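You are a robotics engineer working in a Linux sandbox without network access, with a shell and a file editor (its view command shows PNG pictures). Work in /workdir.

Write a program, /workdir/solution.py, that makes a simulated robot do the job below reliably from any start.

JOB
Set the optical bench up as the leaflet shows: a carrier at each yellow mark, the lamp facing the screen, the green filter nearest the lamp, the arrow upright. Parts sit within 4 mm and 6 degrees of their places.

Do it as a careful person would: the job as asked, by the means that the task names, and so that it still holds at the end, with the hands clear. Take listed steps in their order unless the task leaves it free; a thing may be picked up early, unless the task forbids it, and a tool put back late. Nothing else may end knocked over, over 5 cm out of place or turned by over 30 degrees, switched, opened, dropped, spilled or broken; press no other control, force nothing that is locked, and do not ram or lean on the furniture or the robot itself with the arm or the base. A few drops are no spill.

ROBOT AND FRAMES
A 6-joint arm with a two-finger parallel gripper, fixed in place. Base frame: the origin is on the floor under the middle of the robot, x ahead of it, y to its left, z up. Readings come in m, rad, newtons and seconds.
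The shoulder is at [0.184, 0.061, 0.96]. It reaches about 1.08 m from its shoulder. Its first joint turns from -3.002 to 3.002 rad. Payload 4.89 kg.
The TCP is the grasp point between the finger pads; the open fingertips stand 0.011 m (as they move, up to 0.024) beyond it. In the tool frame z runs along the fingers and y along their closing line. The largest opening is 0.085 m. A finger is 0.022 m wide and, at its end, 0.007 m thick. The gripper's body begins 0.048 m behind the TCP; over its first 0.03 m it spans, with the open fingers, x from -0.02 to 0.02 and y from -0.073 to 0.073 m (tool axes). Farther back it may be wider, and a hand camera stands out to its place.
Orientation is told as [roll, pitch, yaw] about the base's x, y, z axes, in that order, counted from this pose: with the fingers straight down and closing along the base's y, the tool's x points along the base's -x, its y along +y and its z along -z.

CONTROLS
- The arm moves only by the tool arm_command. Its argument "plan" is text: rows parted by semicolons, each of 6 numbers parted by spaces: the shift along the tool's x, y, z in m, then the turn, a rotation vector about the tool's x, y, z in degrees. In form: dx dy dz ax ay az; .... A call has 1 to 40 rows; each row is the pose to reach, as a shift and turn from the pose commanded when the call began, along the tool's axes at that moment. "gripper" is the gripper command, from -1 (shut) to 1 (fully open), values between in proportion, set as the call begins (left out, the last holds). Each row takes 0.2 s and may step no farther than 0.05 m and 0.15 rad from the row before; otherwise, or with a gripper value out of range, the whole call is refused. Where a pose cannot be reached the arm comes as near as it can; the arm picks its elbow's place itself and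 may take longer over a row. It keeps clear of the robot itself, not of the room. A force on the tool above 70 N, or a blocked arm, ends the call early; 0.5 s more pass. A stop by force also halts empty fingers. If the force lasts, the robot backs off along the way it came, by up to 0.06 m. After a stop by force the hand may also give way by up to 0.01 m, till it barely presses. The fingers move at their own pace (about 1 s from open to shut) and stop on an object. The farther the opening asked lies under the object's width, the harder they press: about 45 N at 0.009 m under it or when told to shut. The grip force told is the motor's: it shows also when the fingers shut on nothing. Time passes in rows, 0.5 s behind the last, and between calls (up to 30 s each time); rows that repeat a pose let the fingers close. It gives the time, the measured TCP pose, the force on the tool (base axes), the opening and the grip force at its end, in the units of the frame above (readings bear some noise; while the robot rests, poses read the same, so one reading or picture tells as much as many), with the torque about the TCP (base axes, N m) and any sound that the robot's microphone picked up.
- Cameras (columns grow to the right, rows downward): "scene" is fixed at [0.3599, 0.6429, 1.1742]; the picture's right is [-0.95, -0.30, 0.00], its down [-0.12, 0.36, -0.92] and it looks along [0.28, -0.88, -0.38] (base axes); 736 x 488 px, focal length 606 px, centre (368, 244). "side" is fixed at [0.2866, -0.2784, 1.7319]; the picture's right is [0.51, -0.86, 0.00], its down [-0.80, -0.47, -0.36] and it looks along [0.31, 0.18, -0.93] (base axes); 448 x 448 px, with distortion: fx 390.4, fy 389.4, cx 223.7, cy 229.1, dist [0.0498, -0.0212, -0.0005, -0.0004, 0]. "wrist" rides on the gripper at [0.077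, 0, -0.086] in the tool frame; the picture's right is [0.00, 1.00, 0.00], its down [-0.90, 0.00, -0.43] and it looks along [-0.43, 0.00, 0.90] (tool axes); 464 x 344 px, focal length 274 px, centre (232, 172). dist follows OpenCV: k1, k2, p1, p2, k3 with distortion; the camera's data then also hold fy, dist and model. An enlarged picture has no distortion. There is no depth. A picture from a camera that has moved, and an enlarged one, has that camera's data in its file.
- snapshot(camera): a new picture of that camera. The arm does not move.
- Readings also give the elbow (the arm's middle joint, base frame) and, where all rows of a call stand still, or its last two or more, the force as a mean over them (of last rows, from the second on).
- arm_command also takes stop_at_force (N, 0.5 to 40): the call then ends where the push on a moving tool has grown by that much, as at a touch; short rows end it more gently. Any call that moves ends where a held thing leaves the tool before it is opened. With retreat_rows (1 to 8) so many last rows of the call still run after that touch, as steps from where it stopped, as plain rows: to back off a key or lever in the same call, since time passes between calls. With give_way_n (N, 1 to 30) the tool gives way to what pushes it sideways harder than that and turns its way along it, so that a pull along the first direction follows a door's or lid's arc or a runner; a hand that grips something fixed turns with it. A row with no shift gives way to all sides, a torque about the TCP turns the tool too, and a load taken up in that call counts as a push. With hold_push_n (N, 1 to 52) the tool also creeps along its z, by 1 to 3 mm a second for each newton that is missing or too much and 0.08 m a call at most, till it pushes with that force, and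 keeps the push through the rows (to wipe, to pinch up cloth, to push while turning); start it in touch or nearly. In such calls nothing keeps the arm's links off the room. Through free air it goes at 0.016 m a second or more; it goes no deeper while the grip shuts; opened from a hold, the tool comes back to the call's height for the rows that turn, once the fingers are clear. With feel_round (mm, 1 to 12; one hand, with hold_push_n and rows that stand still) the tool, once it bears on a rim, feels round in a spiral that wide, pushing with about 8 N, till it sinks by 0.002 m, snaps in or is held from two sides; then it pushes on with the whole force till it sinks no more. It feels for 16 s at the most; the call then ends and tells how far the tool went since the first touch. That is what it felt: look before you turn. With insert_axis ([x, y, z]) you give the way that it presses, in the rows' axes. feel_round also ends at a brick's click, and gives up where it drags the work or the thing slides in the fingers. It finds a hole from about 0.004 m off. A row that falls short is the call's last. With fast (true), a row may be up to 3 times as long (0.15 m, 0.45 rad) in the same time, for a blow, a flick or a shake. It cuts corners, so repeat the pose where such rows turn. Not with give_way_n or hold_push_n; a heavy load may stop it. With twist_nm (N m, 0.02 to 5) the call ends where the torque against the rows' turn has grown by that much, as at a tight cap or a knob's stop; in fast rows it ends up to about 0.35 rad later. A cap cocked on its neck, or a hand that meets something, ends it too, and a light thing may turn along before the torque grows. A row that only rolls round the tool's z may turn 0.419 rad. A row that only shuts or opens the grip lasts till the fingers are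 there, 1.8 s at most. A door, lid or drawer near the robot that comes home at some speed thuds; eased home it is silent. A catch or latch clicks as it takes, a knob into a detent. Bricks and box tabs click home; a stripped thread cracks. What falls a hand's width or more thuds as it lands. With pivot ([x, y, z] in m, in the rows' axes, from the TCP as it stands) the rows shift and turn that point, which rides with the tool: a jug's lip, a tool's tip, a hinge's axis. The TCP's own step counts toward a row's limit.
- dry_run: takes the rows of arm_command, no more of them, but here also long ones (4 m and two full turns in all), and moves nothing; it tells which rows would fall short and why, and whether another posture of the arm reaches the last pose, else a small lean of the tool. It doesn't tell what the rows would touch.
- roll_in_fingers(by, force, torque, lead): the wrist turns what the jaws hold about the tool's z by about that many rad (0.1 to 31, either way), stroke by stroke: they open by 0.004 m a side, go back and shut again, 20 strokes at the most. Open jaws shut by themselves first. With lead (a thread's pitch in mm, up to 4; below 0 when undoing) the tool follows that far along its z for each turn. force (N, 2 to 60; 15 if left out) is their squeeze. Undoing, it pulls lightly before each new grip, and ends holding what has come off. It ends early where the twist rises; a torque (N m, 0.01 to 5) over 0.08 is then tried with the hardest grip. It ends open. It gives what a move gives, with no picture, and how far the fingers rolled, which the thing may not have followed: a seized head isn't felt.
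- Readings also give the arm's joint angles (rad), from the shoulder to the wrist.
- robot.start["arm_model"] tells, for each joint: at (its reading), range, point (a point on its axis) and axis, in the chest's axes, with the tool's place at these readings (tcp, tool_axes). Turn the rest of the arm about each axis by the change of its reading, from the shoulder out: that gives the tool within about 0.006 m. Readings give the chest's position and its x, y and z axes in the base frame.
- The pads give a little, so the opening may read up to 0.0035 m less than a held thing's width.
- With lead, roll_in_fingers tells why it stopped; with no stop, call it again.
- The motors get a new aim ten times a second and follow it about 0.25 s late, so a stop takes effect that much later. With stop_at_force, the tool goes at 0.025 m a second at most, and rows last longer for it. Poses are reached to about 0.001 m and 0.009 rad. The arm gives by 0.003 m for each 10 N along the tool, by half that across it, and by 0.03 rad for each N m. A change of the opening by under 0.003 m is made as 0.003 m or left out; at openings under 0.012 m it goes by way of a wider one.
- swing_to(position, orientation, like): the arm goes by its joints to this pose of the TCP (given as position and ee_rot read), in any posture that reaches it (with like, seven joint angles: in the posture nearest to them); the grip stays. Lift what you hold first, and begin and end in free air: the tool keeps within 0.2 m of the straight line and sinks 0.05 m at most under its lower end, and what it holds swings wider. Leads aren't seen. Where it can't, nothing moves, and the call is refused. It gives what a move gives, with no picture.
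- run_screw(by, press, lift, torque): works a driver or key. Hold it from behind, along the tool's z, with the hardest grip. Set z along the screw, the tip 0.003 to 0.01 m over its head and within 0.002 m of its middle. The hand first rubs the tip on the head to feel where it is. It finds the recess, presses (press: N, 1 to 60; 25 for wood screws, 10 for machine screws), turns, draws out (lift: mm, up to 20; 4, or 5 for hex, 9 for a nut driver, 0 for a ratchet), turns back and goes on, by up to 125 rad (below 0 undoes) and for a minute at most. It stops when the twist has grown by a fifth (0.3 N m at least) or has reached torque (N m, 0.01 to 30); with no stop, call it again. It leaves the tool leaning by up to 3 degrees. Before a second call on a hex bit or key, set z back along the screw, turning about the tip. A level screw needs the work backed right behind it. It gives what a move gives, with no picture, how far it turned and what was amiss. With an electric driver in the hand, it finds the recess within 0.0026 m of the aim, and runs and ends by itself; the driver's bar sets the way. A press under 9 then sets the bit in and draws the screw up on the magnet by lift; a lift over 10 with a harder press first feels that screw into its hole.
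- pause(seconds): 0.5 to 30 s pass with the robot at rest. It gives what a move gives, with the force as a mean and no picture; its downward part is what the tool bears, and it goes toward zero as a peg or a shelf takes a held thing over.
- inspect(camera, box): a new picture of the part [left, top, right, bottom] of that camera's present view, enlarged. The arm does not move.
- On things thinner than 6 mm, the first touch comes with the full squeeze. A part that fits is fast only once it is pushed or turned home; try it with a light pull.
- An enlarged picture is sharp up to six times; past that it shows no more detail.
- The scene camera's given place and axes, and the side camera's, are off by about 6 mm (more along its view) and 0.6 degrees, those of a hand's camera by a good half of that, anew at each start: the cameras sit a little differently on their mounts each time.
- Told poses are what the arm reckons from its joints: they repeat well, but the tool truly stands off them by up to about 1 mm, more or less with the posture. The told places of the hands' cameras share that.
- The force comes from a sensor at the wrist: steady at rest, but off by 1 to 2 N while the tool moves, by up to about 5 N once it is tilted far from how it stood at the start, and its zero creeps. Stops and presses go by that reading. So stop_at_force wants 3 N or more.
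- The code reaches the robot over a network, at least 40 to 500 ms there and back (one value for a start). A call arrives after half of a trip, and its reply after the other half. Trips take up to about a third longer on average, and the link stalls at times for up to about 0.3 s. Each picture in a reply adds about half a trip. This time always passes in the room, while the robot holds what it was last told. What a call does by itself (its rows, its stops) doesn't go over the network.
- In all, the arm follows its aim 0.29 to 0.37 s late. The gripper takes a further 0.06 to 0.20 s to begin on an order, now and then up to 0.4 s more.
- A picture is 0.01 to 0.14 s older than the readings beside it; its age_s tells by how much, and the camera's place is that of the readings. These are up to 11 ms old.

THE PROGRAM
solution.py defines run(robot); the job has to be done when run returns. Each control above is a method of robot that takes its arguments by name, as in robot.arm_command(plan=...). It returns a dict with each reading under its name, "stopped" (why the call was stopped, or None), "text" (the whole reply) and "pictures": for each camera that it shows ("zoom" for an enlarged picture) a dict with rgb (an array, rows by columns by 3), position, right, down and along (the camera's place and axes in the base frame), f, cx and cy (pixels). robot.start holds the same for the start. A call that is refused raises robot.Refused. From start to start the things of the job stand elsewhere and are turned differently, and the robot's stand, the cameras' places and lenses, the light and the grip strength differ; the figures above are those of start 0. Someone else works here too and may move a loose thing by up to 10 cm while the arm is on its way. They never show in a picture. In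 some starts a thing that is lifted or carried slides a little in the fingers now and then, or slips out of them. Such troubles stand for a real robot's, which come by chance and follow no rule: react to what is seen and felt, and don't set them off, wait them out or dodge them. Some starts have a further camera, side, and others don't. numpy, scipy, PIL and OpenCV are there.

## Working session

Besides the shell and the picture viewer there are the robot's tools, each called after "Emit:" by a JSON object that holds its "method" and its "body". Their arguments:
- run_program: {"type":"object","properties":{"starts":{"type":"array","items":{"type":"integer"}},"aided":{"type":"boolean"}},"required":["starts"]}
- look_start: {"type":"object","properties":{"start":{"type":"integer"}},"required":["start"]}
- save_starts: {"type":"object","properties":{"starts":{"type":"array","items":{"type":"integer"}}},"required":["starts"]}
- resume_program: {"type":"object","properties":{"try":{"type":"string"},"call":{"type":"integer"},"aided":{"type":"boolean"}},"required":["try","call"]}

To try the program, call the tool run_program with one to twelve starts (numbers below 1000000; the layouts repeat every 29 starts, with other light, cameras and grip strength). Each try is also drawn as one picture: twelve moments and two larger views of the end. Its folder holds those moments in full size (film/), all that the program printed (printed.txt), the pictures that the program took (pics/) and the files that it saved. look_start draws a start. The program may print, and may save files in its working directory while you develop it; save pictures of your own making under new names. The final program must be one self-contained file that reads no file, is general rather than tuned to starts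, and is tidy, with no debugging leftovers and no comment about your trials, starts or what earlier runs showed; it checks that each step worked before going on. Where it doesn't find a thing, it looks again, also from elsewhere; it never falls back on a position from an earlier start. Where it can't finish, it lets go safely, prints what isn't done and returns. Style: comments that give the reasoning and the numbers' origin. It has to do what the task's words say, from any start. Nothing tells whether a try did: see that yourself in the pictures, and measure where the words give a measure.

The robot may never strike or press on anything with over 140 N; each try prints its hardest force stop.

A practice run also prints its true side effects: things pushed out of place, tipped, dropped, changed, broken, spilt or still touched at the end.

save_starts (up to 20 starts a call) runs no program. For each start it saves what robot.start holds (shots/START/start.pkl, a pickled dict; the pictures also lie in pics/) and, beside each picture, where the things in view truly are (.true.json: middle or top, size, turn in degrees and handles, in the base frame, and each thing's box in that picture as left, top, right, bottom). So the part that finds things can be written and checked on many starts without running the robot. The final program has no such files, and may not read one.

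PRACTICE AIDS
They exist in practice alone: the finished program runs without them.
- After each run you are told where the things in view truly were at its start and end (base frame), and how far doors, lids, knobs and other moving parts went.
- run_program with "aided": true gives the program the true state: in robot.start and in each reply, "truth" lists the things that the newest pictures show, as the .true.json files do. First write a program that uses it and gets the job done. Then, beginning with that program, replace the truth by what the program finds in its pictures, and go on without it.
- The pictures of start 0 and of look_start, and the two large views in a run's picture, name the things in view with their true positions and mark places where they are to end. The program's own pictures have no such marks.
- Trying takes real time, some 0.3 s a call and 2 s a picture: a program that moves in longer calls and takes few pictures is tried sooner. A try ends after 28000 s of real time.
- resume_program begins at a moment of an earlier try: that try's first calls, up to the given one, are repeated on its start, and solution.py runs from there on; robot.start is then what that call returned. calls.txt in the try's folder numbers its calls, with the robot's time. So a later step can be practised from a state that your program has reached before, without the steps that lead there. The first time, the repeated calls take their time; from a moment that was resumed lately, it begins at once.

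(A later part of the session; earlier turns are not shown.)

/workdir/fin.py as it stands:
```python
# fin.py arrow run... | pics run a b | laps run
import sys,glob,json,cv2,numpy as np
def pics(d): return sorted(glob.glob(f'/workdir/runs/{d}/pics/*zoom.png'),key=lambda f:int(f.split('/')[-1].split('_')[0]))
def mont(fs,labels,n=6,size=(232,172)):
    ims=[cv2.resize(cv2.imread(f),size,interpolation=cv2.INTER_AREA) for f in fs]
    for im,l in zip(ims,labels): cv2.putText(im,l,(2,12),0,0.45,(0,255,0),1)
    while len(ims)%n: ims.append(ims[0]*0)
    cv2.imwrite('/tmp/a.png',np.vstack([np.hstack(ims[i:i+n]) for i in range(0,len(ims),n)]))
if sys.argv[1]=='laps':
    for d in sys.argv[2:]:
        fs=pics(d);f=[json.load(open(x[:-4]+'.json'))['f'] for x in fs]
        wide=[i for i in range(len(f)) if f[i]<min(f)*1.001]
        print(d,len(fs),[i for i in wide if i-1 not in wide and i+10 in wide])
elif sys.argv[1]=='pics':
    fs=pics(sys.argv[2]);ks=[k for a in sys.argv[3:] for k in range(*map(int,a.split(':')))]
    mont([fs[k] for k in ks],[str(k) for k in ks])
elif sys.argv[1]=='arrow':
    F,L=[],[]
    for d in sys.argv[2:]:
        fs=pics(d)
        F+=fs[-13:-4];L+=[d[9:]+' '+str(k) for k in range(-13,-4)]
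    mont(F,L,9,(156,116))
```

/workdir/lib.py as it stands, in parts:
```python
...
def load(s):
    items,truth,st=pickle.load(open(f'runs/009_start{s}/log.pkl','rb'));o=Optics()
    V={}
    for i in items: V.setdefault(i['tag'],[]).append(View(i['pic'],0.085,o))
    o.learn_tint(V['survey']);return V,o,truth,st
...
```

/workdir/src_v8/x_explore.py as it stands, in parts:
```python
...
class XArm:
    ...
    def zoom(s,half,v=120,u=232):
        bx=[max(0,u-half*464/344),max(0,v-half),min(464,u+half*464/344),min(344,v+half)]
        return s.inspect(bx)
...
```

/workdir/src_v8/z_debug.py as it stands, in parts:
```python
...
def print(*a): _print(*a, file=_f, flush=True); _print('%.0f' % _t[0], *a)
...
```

View /tmp/a1.png

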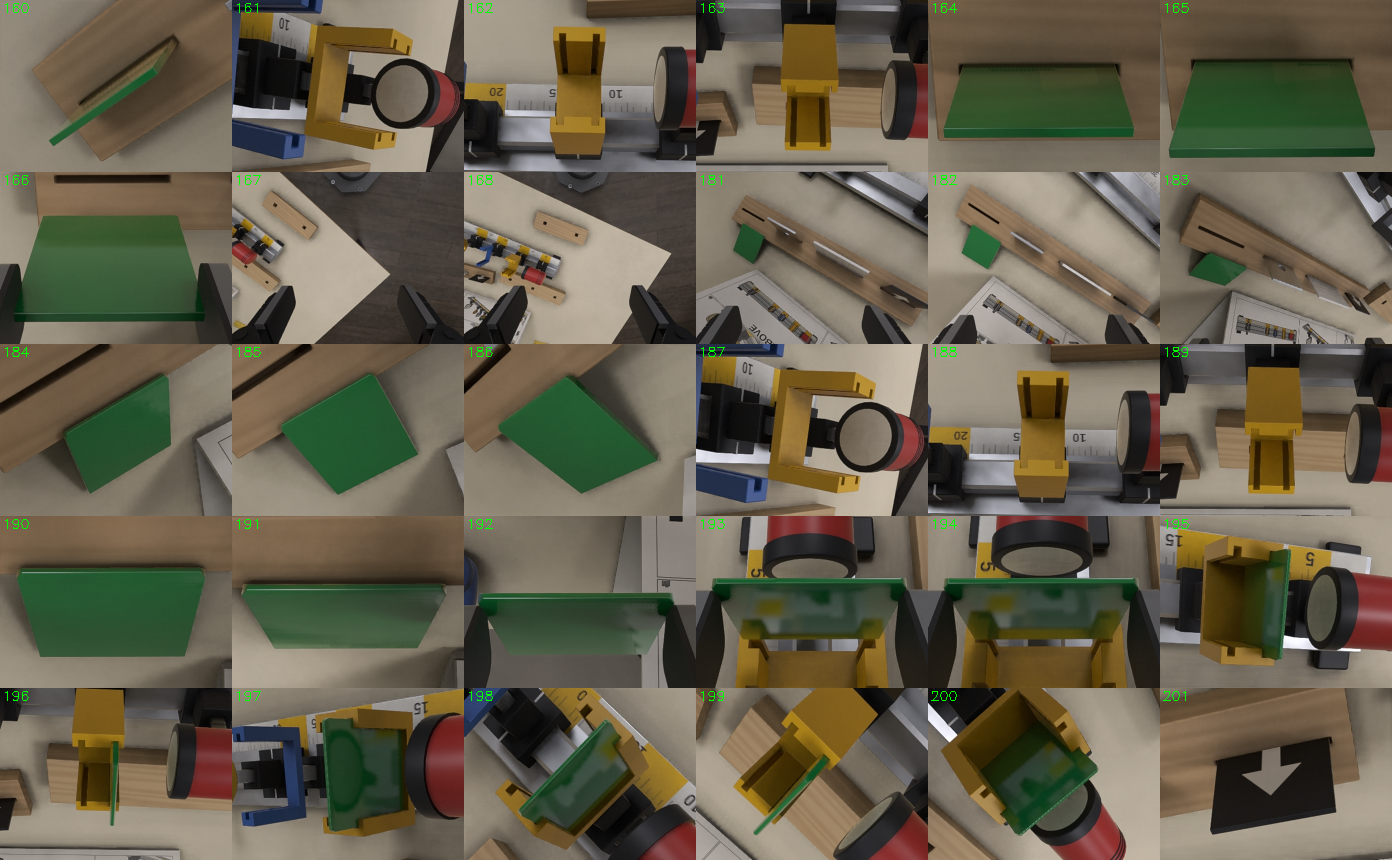

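View /tmp/a2.png

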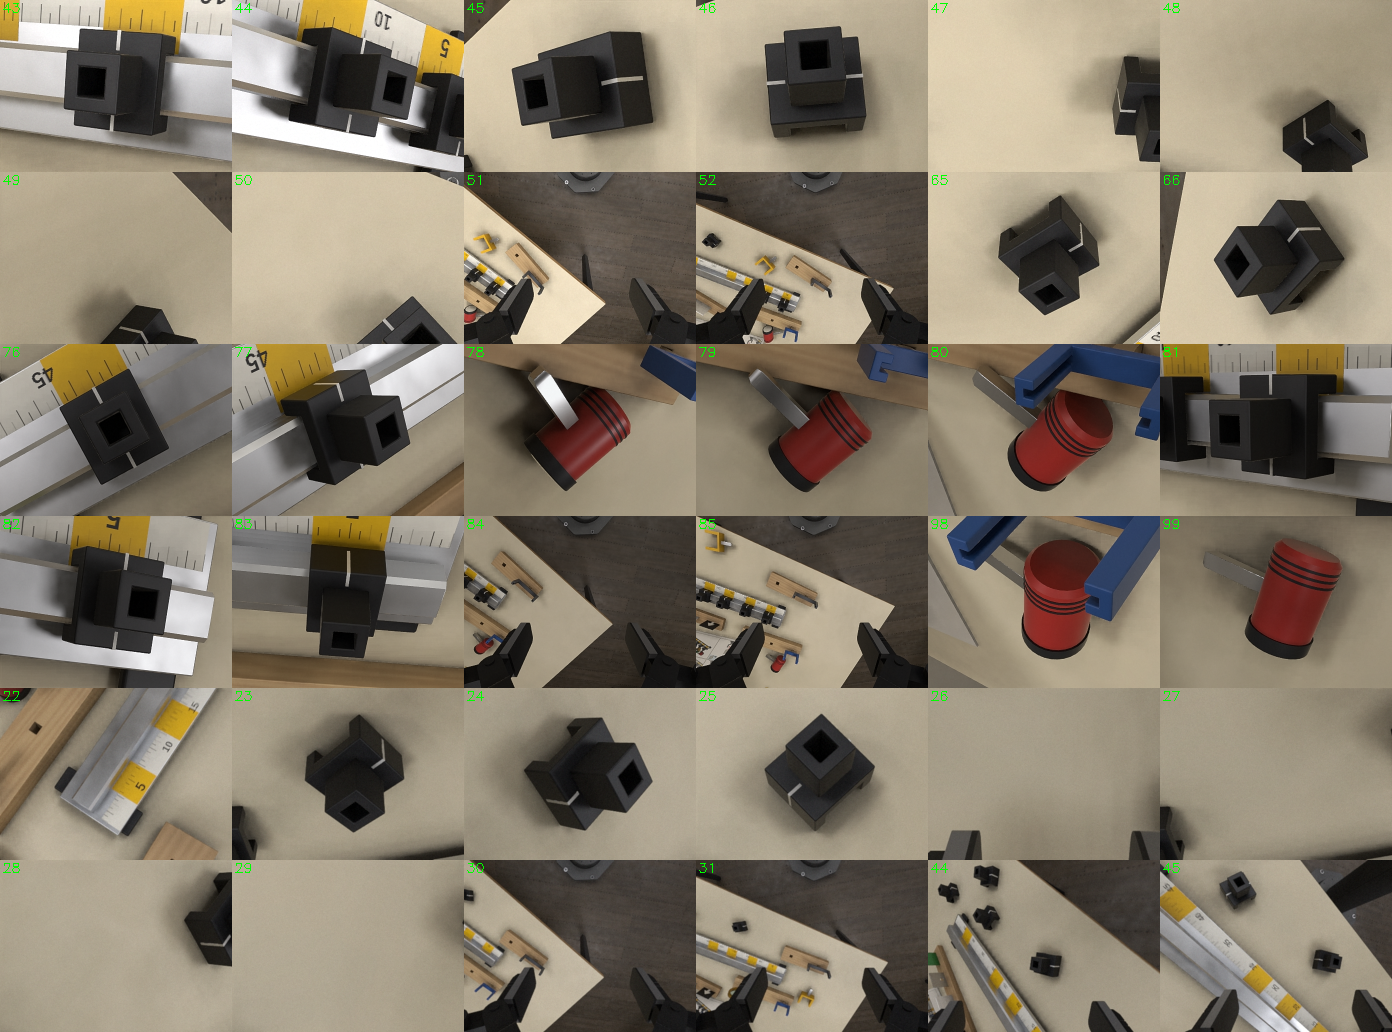

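```bash
cd /workdir && python3 fin.py pics 030_start2925 98:128 && cp /tmp/a.png /tmp/a1.png && python3 fin.py pics 030_start2928 110:158 && cp /tmp/a.png /tmp/a2.png; sed -n 650,672p solution.py; sed -n 830,850p solution.py; sed -n 1905,1925p solution.py
```

```text
        pieces += [block((lip, back), wall, (39.85, 77.9), colour)
                   for wall in zip(walls[::2], walls[1::2])]
    return Shape(pieces)


def lens_shape():
    ring = drum([(26.9, -6), (27.9, -5), (27.9, 5), (26.9, 6)], 65, "yellow")
    lines = outline(circle(20.9, 6, 65), Y) + outline(circle(20.9, -6, 65), -Y)
    return Shape([post(38), ring], lines, paint=lambda p, colour:
                 np.where(np.hypot(p[:, 0], p[:, 2] - 65) < 21, "", colour))


def lamp_shape():
    """The lamp shines along its +y."""
    pieces = [post(45), drum([(18, -30), (21, -27), (21, 22)], 65, "red"),
              drum([(22.3, 22), (22.3, 31.5), (21.7, 32)], 65, "dark")]
    ribs = [(a, b, unit(((a + b) / 2 - 0.065 * Z) * [1, 0, 1]))
            for y in (-14.5, -24) for a, b, _ in outline(circle(21.3, y, 65), None)]
    return Shape(pieces, outline(circle(18, 32, 65), Y) + ribs, paint=lambda p, colour:
                 np.where((p[:, 1] > 31.9) & (np.hypot(p[:, 0], p[:, 2] - 65) < 18), "", colour))


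def slide_shape(half_width, height, colour, figure=(), paint=None):
        Thing("leaflet", leaflet_shape(), "white", two_faced=False),
        # The rack looks the same from both ends, but its slots do not: both ways are listed.
        Thing("rack", wood_shape(170, 26, 17), "wood",
              seats={"plate": [(x, 0, 3) for x in (-135, -55, -40, 40, 55, 135)]}),
        holder("long holder", 124.8, (-90.4, 0, 90.4)),
        holder("short holder", 89.8, (-56, 56)),
        slide("arrow", arrow_shape(), "dark"),
        slide("screen", slide_shape(40, 60, "white"), "white"),
        slide("filter", slide_shape(24.9, 56, "green"), "green"),
        slide("aperture", slide_shape(24.95, 56, "bare", circle(6, 0, 25, 16)[:, ::2]), "bare"),
        frame("single frame", 29.35, 5.9, [0], "blue"),
        Thing("lens", lens_shape(), "yellow", across(0, 56) + rim + BY_THE_POST, "post",
              lookalikes=rolls(65, 8)),
        frame("double frame", 29.4, 13.85, [-9.2, 9.2], "yellow"),
        Thing("lamp", lamp_shape(), "red",
              [(0, Y, (0, 1, 65), 62), (1.5, Y, (0, 0, 28), 10), (2, X, (0, 0, 28), 10),
               (5, Z, (0, -17, 65), 42.4)] + across(2, 42.4) + BY_THE_POST[2:],
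              "post", lookalikes=rolls(65, 8), two_faced=False),
        frame("wide frame", 44.3, 5.9, [0], "slate")] + [carrier(n + 1) for n in range(5)]
    return {thing.name: thing for thing in things}



# ---------------------------------------------------------------- the job

# The leaflet's steps in their order: each part, and what it goes onto or into.
STEPS = {f"carrier {n}": "rail" for n in range(1, 6)} | {
    "lamp": "carrier 1", "double frame": "carrier 2", "single frame": "carrier 3",
    "lens": "carrier 4", "wide frame": "carrier 5", "filter": "double frame",
    "arrow": "double frame", "aperture": "single frame", "screen": "wide frame"}

# How deep each kind of foot goes in, and how far off it may be as it enters: the grooves
# have 0.5 mm of play and no lead-in, while posts and the ridge have 2 mm tapers.
DEPTH = {"channel": 0.012, "post": 0.022, "plate": 0.038}
AIM = {"channel": 0.9 * MM, "post": 0.9 * MM, "plate": 0.25 * MM}
# Pads that hold a slide aslant meet the frame before the slide is home: it is let go up to
# 12 mm early then, with over two thirds of it guided by the grooves.
SPARE = {"channel": [0], "post": [0], "plate": [0, 0.008, 0.012]}
SQUEEZE = 0.009     # how far under a part's width the jaws are sent, for their full force
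# A picture that shows too little of a thing can leave a fit without a solution.
MISHAPS = Trouble, ValueError
```

View /tmp/a1.png

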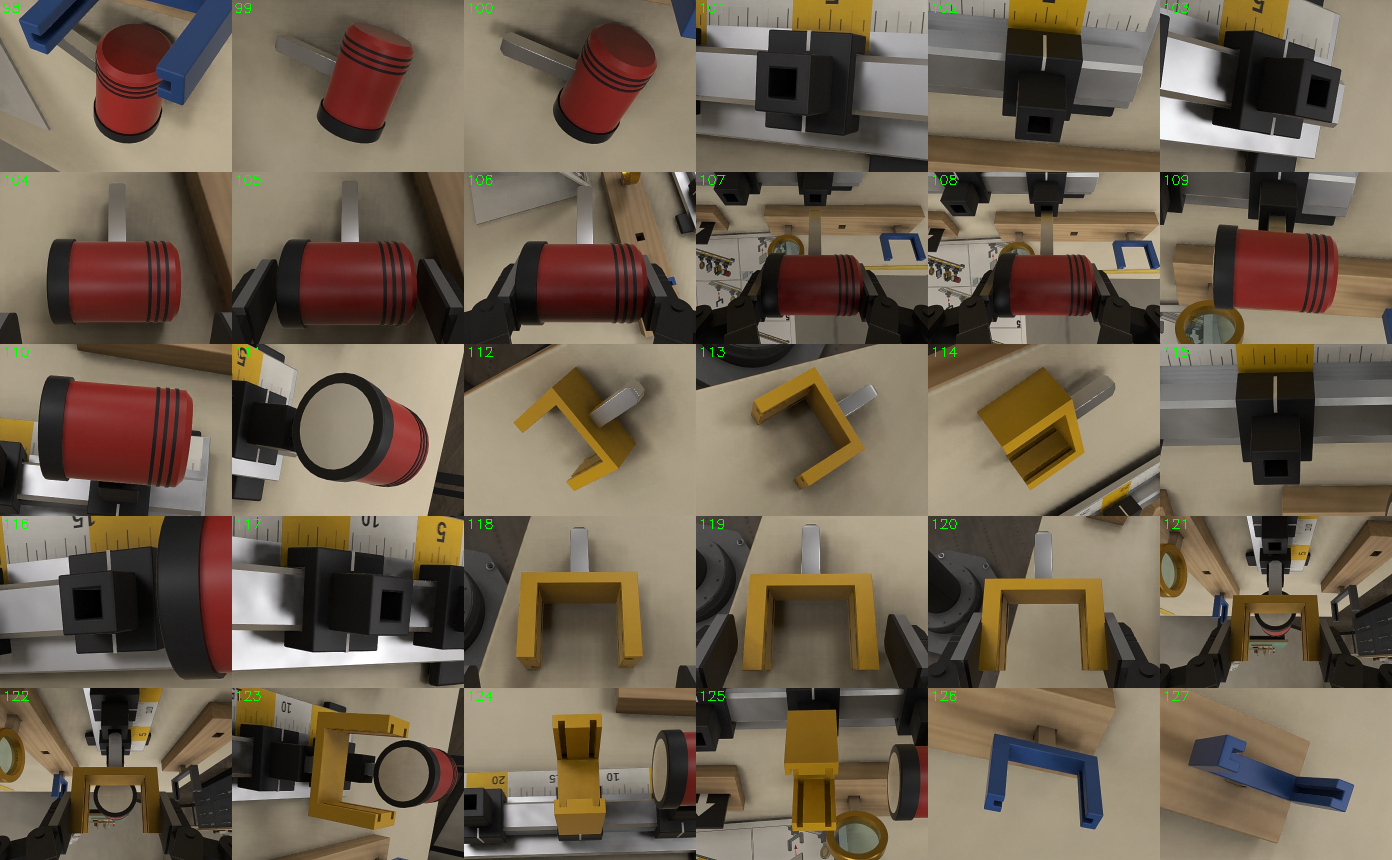

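View /tmp/a2.png

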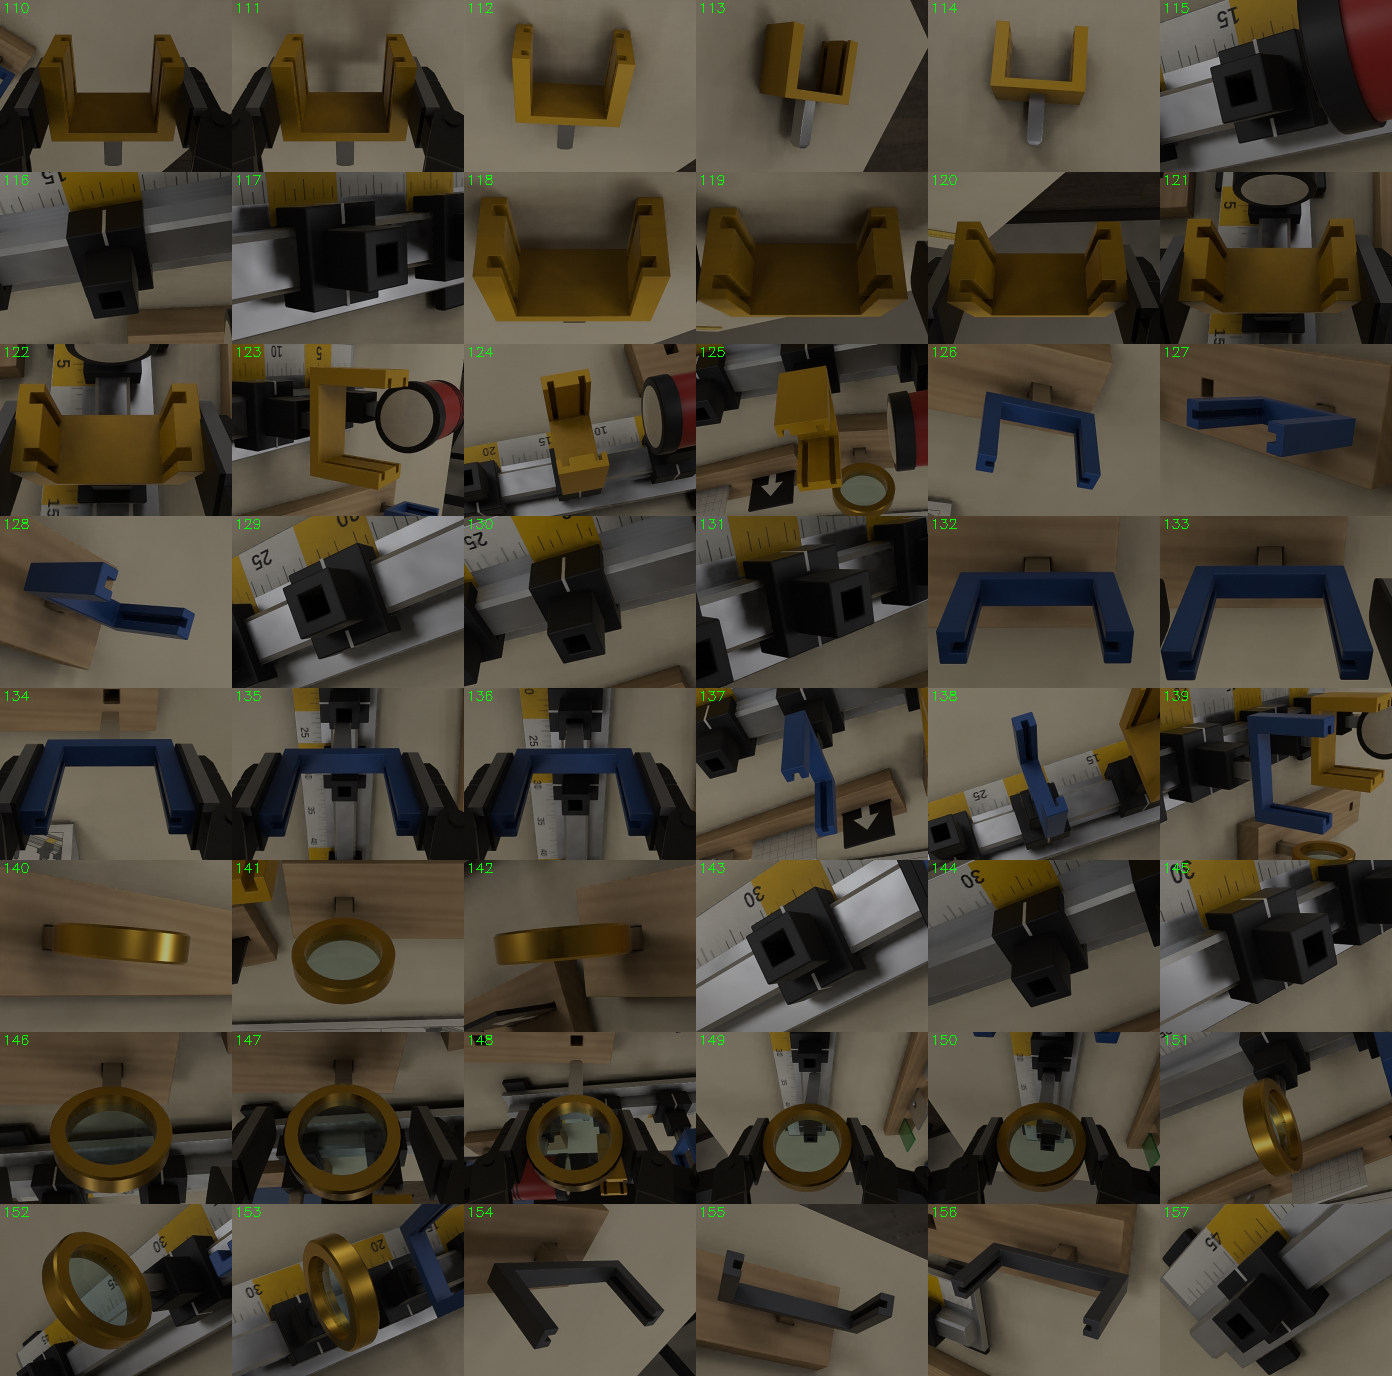

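```bash
cd /workdir && ls runs/030_start2925/pics | grep zoom.png | sort -n | sed -n '77,106p' | tr '\n' ' '; echo; python3 - <<'E'
import fin_helper if False else None
E
python3 - <<'E'
import glob,json,cv2,numpy as np
d='/workdir/runs/030_start2925'
fs=sorted(glob.glob(d+'/pics/*zoom.png'),key=lambda f:int(f.split('/')[-1].split('_')[0]))
for k in range(76,106):
    j=json.load(open(fs[k][:-4]+'.json'));print(k,fs[k].split('/')[-1],np.round(j['position'],3),np.round(j['along'],2),round(j['f']))
ks=[3,4,5,78,79,80,86,87,88,98,99,100]
ims=[cv2.resize(cv2.imread(fs[k]),(464,344)) for k in ks]
for im,k in zip(ims,ks): cv2.putText(im,str(k),(3,16),0,0.6,(0,255,0),2)
cv2.imwrite('/tmp/a1.png',np.vstack([np.hstack(ims[i:i+3]) for i in range(0,12,3)]))
E
awk '{print} ' runs/030_start2925/calls.txt | awk 'BEGIN{n=0} {if($4=="inspect"){n++}; if(n>=78&&n<=86) print n-1, $0}'
```

```text
212_zoom.png 214_zoom.png 216_zoom.png 218_zoom.png 220_zoom.png 223_zoom.png 225_zoom.png 227_zoom.png 236_zoom.png 239_zoom.png 241_zoom.png 243_zoom.png 245_zoom.png 247_zoom.png 249_zoom.png 251_zoom.png 253_zoom.png 255_zoom.png 258_zoom.png 260_zoom.png 262_zoom.png 264_zoom.png 267_zoom.png 269_zoom.png 271_zoom.png 273_zoom.png 275_zoom.png 277_zoom.png 280_zoom.png 283_zoom.png 
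76 212_zoom.png [ 0.659 -0.3    1.015] [ 0.2  -0.1  -0.98] 1004
77 214_zoom.png [ 0.591 -0.438  0.956] [ 0.49  0.5  -0.71] 1018
78 216_zoom.png [0.74  0.046 0.934] [ 0.53  0.59 -0.61] 681
79 218_zoom.png [0.737 0.158 0.977] [ 0.55  0.13 -0.83] 650
80 220_zoom.png [0.69  0.259 0.934] [ 0.73 -0.28 -0.62] 694
81 223_zoom.png [0.627 0.233 0.956] [ 0.3  -0.63 -0.71] 1127
82 225_zoom.png [ 0.66  -0.005  0.998] [ 0.16  0.4  -0.9 ] 1079
83 227_zoom.png [0.496 0.059 0.956] [ 0.8   0.11 -0.58] 922
84 236_zoom.png [0.32  0.243 1.246] [ 0.22  0.21 -0.95] 274
85 239_zoom.png [0.384 0.144 1.246] [ 0.28  0.13 -0.95] 274
86 241_zoom.png [0.413 0.032 1.246] [ 0.3   0.02 -0.95] 274
87 243_zoom.png [ 0.404 -0.086  1.246] [ 0.29 -0.08 -0.95] 274
88 245_zoom.png [ 0.358 -0.194  1.246] [ 0.25 -0.16 -0.96] 274
89 247_zoom.png [ 0.279 -0.28   1.246] [ 0.18 -0.23 -0.96] 274
90 249_zoom.png [ 0.452 -0.503  1.239] [ 0.24 -0.3  -0.92] 274
91 251_zoom.png [ 0.548 -0.41   1.24 ] [ 0.29 -0.25 -0.92] 274
92 253_zoom.png [ 0.623 -0.3    1.24 ] [ 0.34 -0.18 -0.92] 274
93 255_zoom.png [ 0.673 -0.176  1.24 ] [ 0.37 -0.11 -0.92] 274
94 258_zoom.png [ 0.696 -0.045  1.24 ] [ 0.38 -0.03 -0.92] 274
95 260_zoom.png [0.692 0.088 1.24 ] [ 0.37  0.05 -0.93] 274
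96 262_zoom.png [0.659 0.218 1.24 ] [ 0.36  0.13 -0.92] 274
97 264_zoom.png [0.6   0.338 1.24 ] [ 0.32  0.2  -0.92] 274
98 267_zoom.png [0.681 0.277 0.886] [ 0.85 -0.38 -0.38] 732
99 269_zoom.png [0.772 0.218 0.976] [ 0.52 -0.15 -0.84] 715
100 271_zoom.png [0.695 0.138 0.935] [ 0.79  0.17 -0.58] 749
101 273_zoom.png [0.637 0.166 0.999] [ 0.26 -0.34 -0.9 ] 1127
102 275_zoom.png [0.496 0.06  0.956] [ 0.81  0.11 -0.58] 922
103 277_zoom.png [ 0.668 -0.072  0.956] [ 0.13  0.69 -0.71] 1070
104 280_zoom.png [0.846 0.233 0.917] [-0.02 -0.31 -0.95] 618
105 283_zoom.png [0.842 0.198 0.881] [-0.02 -0.31 -0.95] 445
77 181 396.4 s inspect
77 182 403.8 s arm_command
78 183 404.0 s inspect
78 184 406.4 s arm_command
79 185 406.7 s inspect
79 186 408.9 s arm_command
80 187 409.1 s inspect
80 188 414.6 s arm_command
81 189 414.8 s inspect
81 190 418.2 s arm_command
82 191 418.5 s inspect
82 192 421.3 s arm_command
83 193 421.5 s inspect
83 194 444.3 s arm_command
83 195 449.0 s arm_command
83 196 451.7 s arm_command
83 197 453.5 s arm_command
83 198 457.8 s arm_command
83 199 460.1 s arm_command
83 200 466.9 s arm_command
84 201 467.1 s inspect
84 202 469.5 s arm_command
85 203 469.7 s inspect
85 204 472.4 s arm_command  File "<stdin>", line 1
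    import fin_helper if False else None
                      ^^
SyntaxError: invalid syntax
```

View /tmp/a1.png

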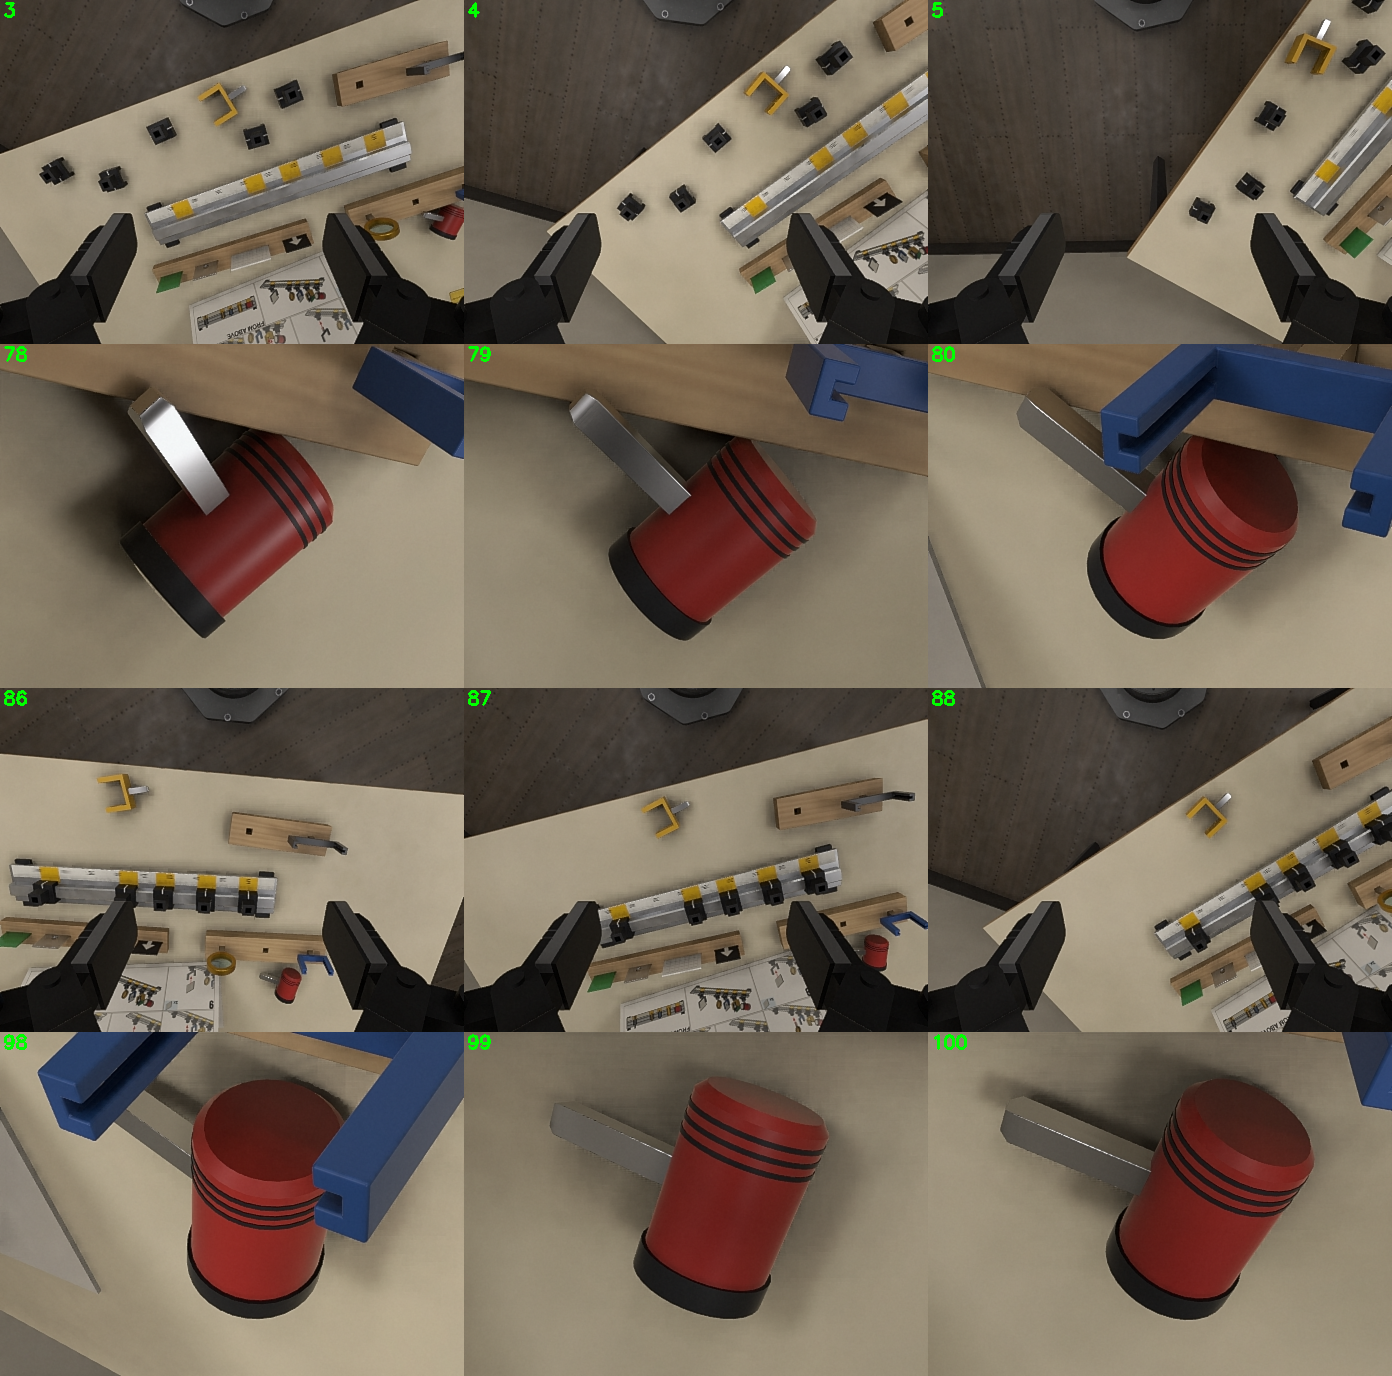

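```bash
cd /workdir && grep -n -i -E "def (nudge|push|shove|sweep|rake|free|drag)|nudge|shove" solution.py | head -20; python3 -m py_compile solution.py && echo compiles; grep -n -E "open\(|imwrite|np\.save|pickle|truth" solution.py
```

```text
1341:        # A holder whose parts have gone may have been shoved lengthwise, which hardly shows.
1597:    def free_spots(self, thing):
1661:    def drags(self, thing):
1685:    def drag(self, thing):
2257:    def drag(self, part):
2264:        self.doubts = True      # it may shove other things
compiles
```

```bash
cd /workdir && sed -n 2255,2285p solution.py; python3 - <<'E'
# tolerance check on the last ten tries, from the true end places told after each run
import numpy as np
R={2918:((.643,-.055),[(.651,.144),(.65,.064),(.648,-.015),(.647,-.085),(.643,-.235)]),
2919:((.745,-.024),[(.751,.176),(.751,.095),(.749,.017),(.749,-.055),(.747,-.204)]),
2920:((.746,-.198),[(.752,.002),(.752,-.079),(.751,-.157),(.75,-.228),(.749,-.378)]),
2921:((.721,-.06),[(.726,.14),(.726,.06),(.726,-.02),(.725,-.09),(.724,-.241)]),
2922:((.761,-.194),[(.764,.006),(.765,-.074),(.765,-.153),(.765,-.223),(.765,-.374)]),
2923:((.801,-.22),[(.8,-.019),(.802,-.1),(.804,-.18),(.806,-.25),(.81,-.4)]),
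2925:((.652,-.119),[(.65,.081),(.652,.001),(.654,-.079),(.656,-.149),(.661,-.3)]),
2927:((.698,-.098),[(.702,.101),(.702,.021),(.702,-.059),(.703,-.128),(.703,-.279)]),
2928:((.63,-.206),[(.626,-.006),(.629,-.085),(.633,-.165),(.635,-.236),(.641,-.385)]),
2937:((.601,-.103),[(.604,.096),(.605,.016),(.605,-.064),(.605,-.134),(.606,-.283)])}
for s,(m,c) in R.items():
    c=np.array(c);u=c[0]-c[-1];u/=np.linalg.norm(u)
    print(s,np.round(((c-m)@u-[.2,.12,.04,-.03,-.18])*1e3,1))
E
grep -n -i "MARKS" solution.py | head -4
```

```text
        self.let_go(4 * MM)

    def drag(self, part):
        """Draw a part that no grip reaches into the open, with the shut fingertips on it."""
        arm, plan = self.arm, self.planner.drag(part)
        if plan is None:
            raise Impasse(f"no grip on the {part.name} is free")
        tool, shift = plan
        self.travel(backed(tool, RUN_UP), 0)
        self.doubts = True      # it may shove other things
        arm.slide_to(backed(tool, 0.008), 0.005, TOUCH)
        if not arm.slide_to(backed(tool, -0.008), 0.001, 3):
            start = arm.pose
            arm.follow(line(start, shifted(start, shift), 0.003), push=4)
            part.pose = shifted(part.pose, (arm.pose - start)[:3, 3])
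            part.trace = part.middle
        arm.slide_to(backed(arm.pose, RUN_UP), 0.008)

    def move(self, part):
        """One handover: to the part's place, or to the table if it has to be gripped anew."""
        home = self.goals(part)
        goals = [shifted(T, spare * Z) for spare in SPARE[part.foot] for T in home]
        move = self.planner.next_move(part, goals)
        if move is None:
            self.drag(part)
            return
        _, grip, room, goal, room_after = move
        try:
            self.pick(part, grip, room)
            if any(goal is T for T in goals):
                self.insert(lambda: min(self.goals(part), key=lambda T: angle(T, goal)),
2918 [-0.9 -0.9  0.1  0.1  0. ]
2919 [ 0.1 -0.9  1.  -1.   0. ]
2920 [ 0. -1.  1.  0.  0.]
2921 [ 0.  0.  0.  0. -1.]
2922 [-0. -0.  1.  1. -0.]
2923 [ 1.  -0.1 -0.1 -0.1 -0.2]
2925 [-0.  -0.  -0.1 -0.1 -1.2]
2927 [-1. -1. -1. -0. -1.]
2928 [ 0.   0.9  0.8 -0.2  0.7]
2937 [-1. -1. -1. -1. -0.]
7:1. An overview gives the table, the rail with its marks, the camera's true seat on the hand,
685:def rail_shape(marks):
691:    lines = [edge for mark in marks for s in (1, -1)
695:        marked = (np.abs(p[:, :1] - marks).min(1) < 18) & (p[:, 1] < -13) & (p[:, 2] > 17.9)
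```

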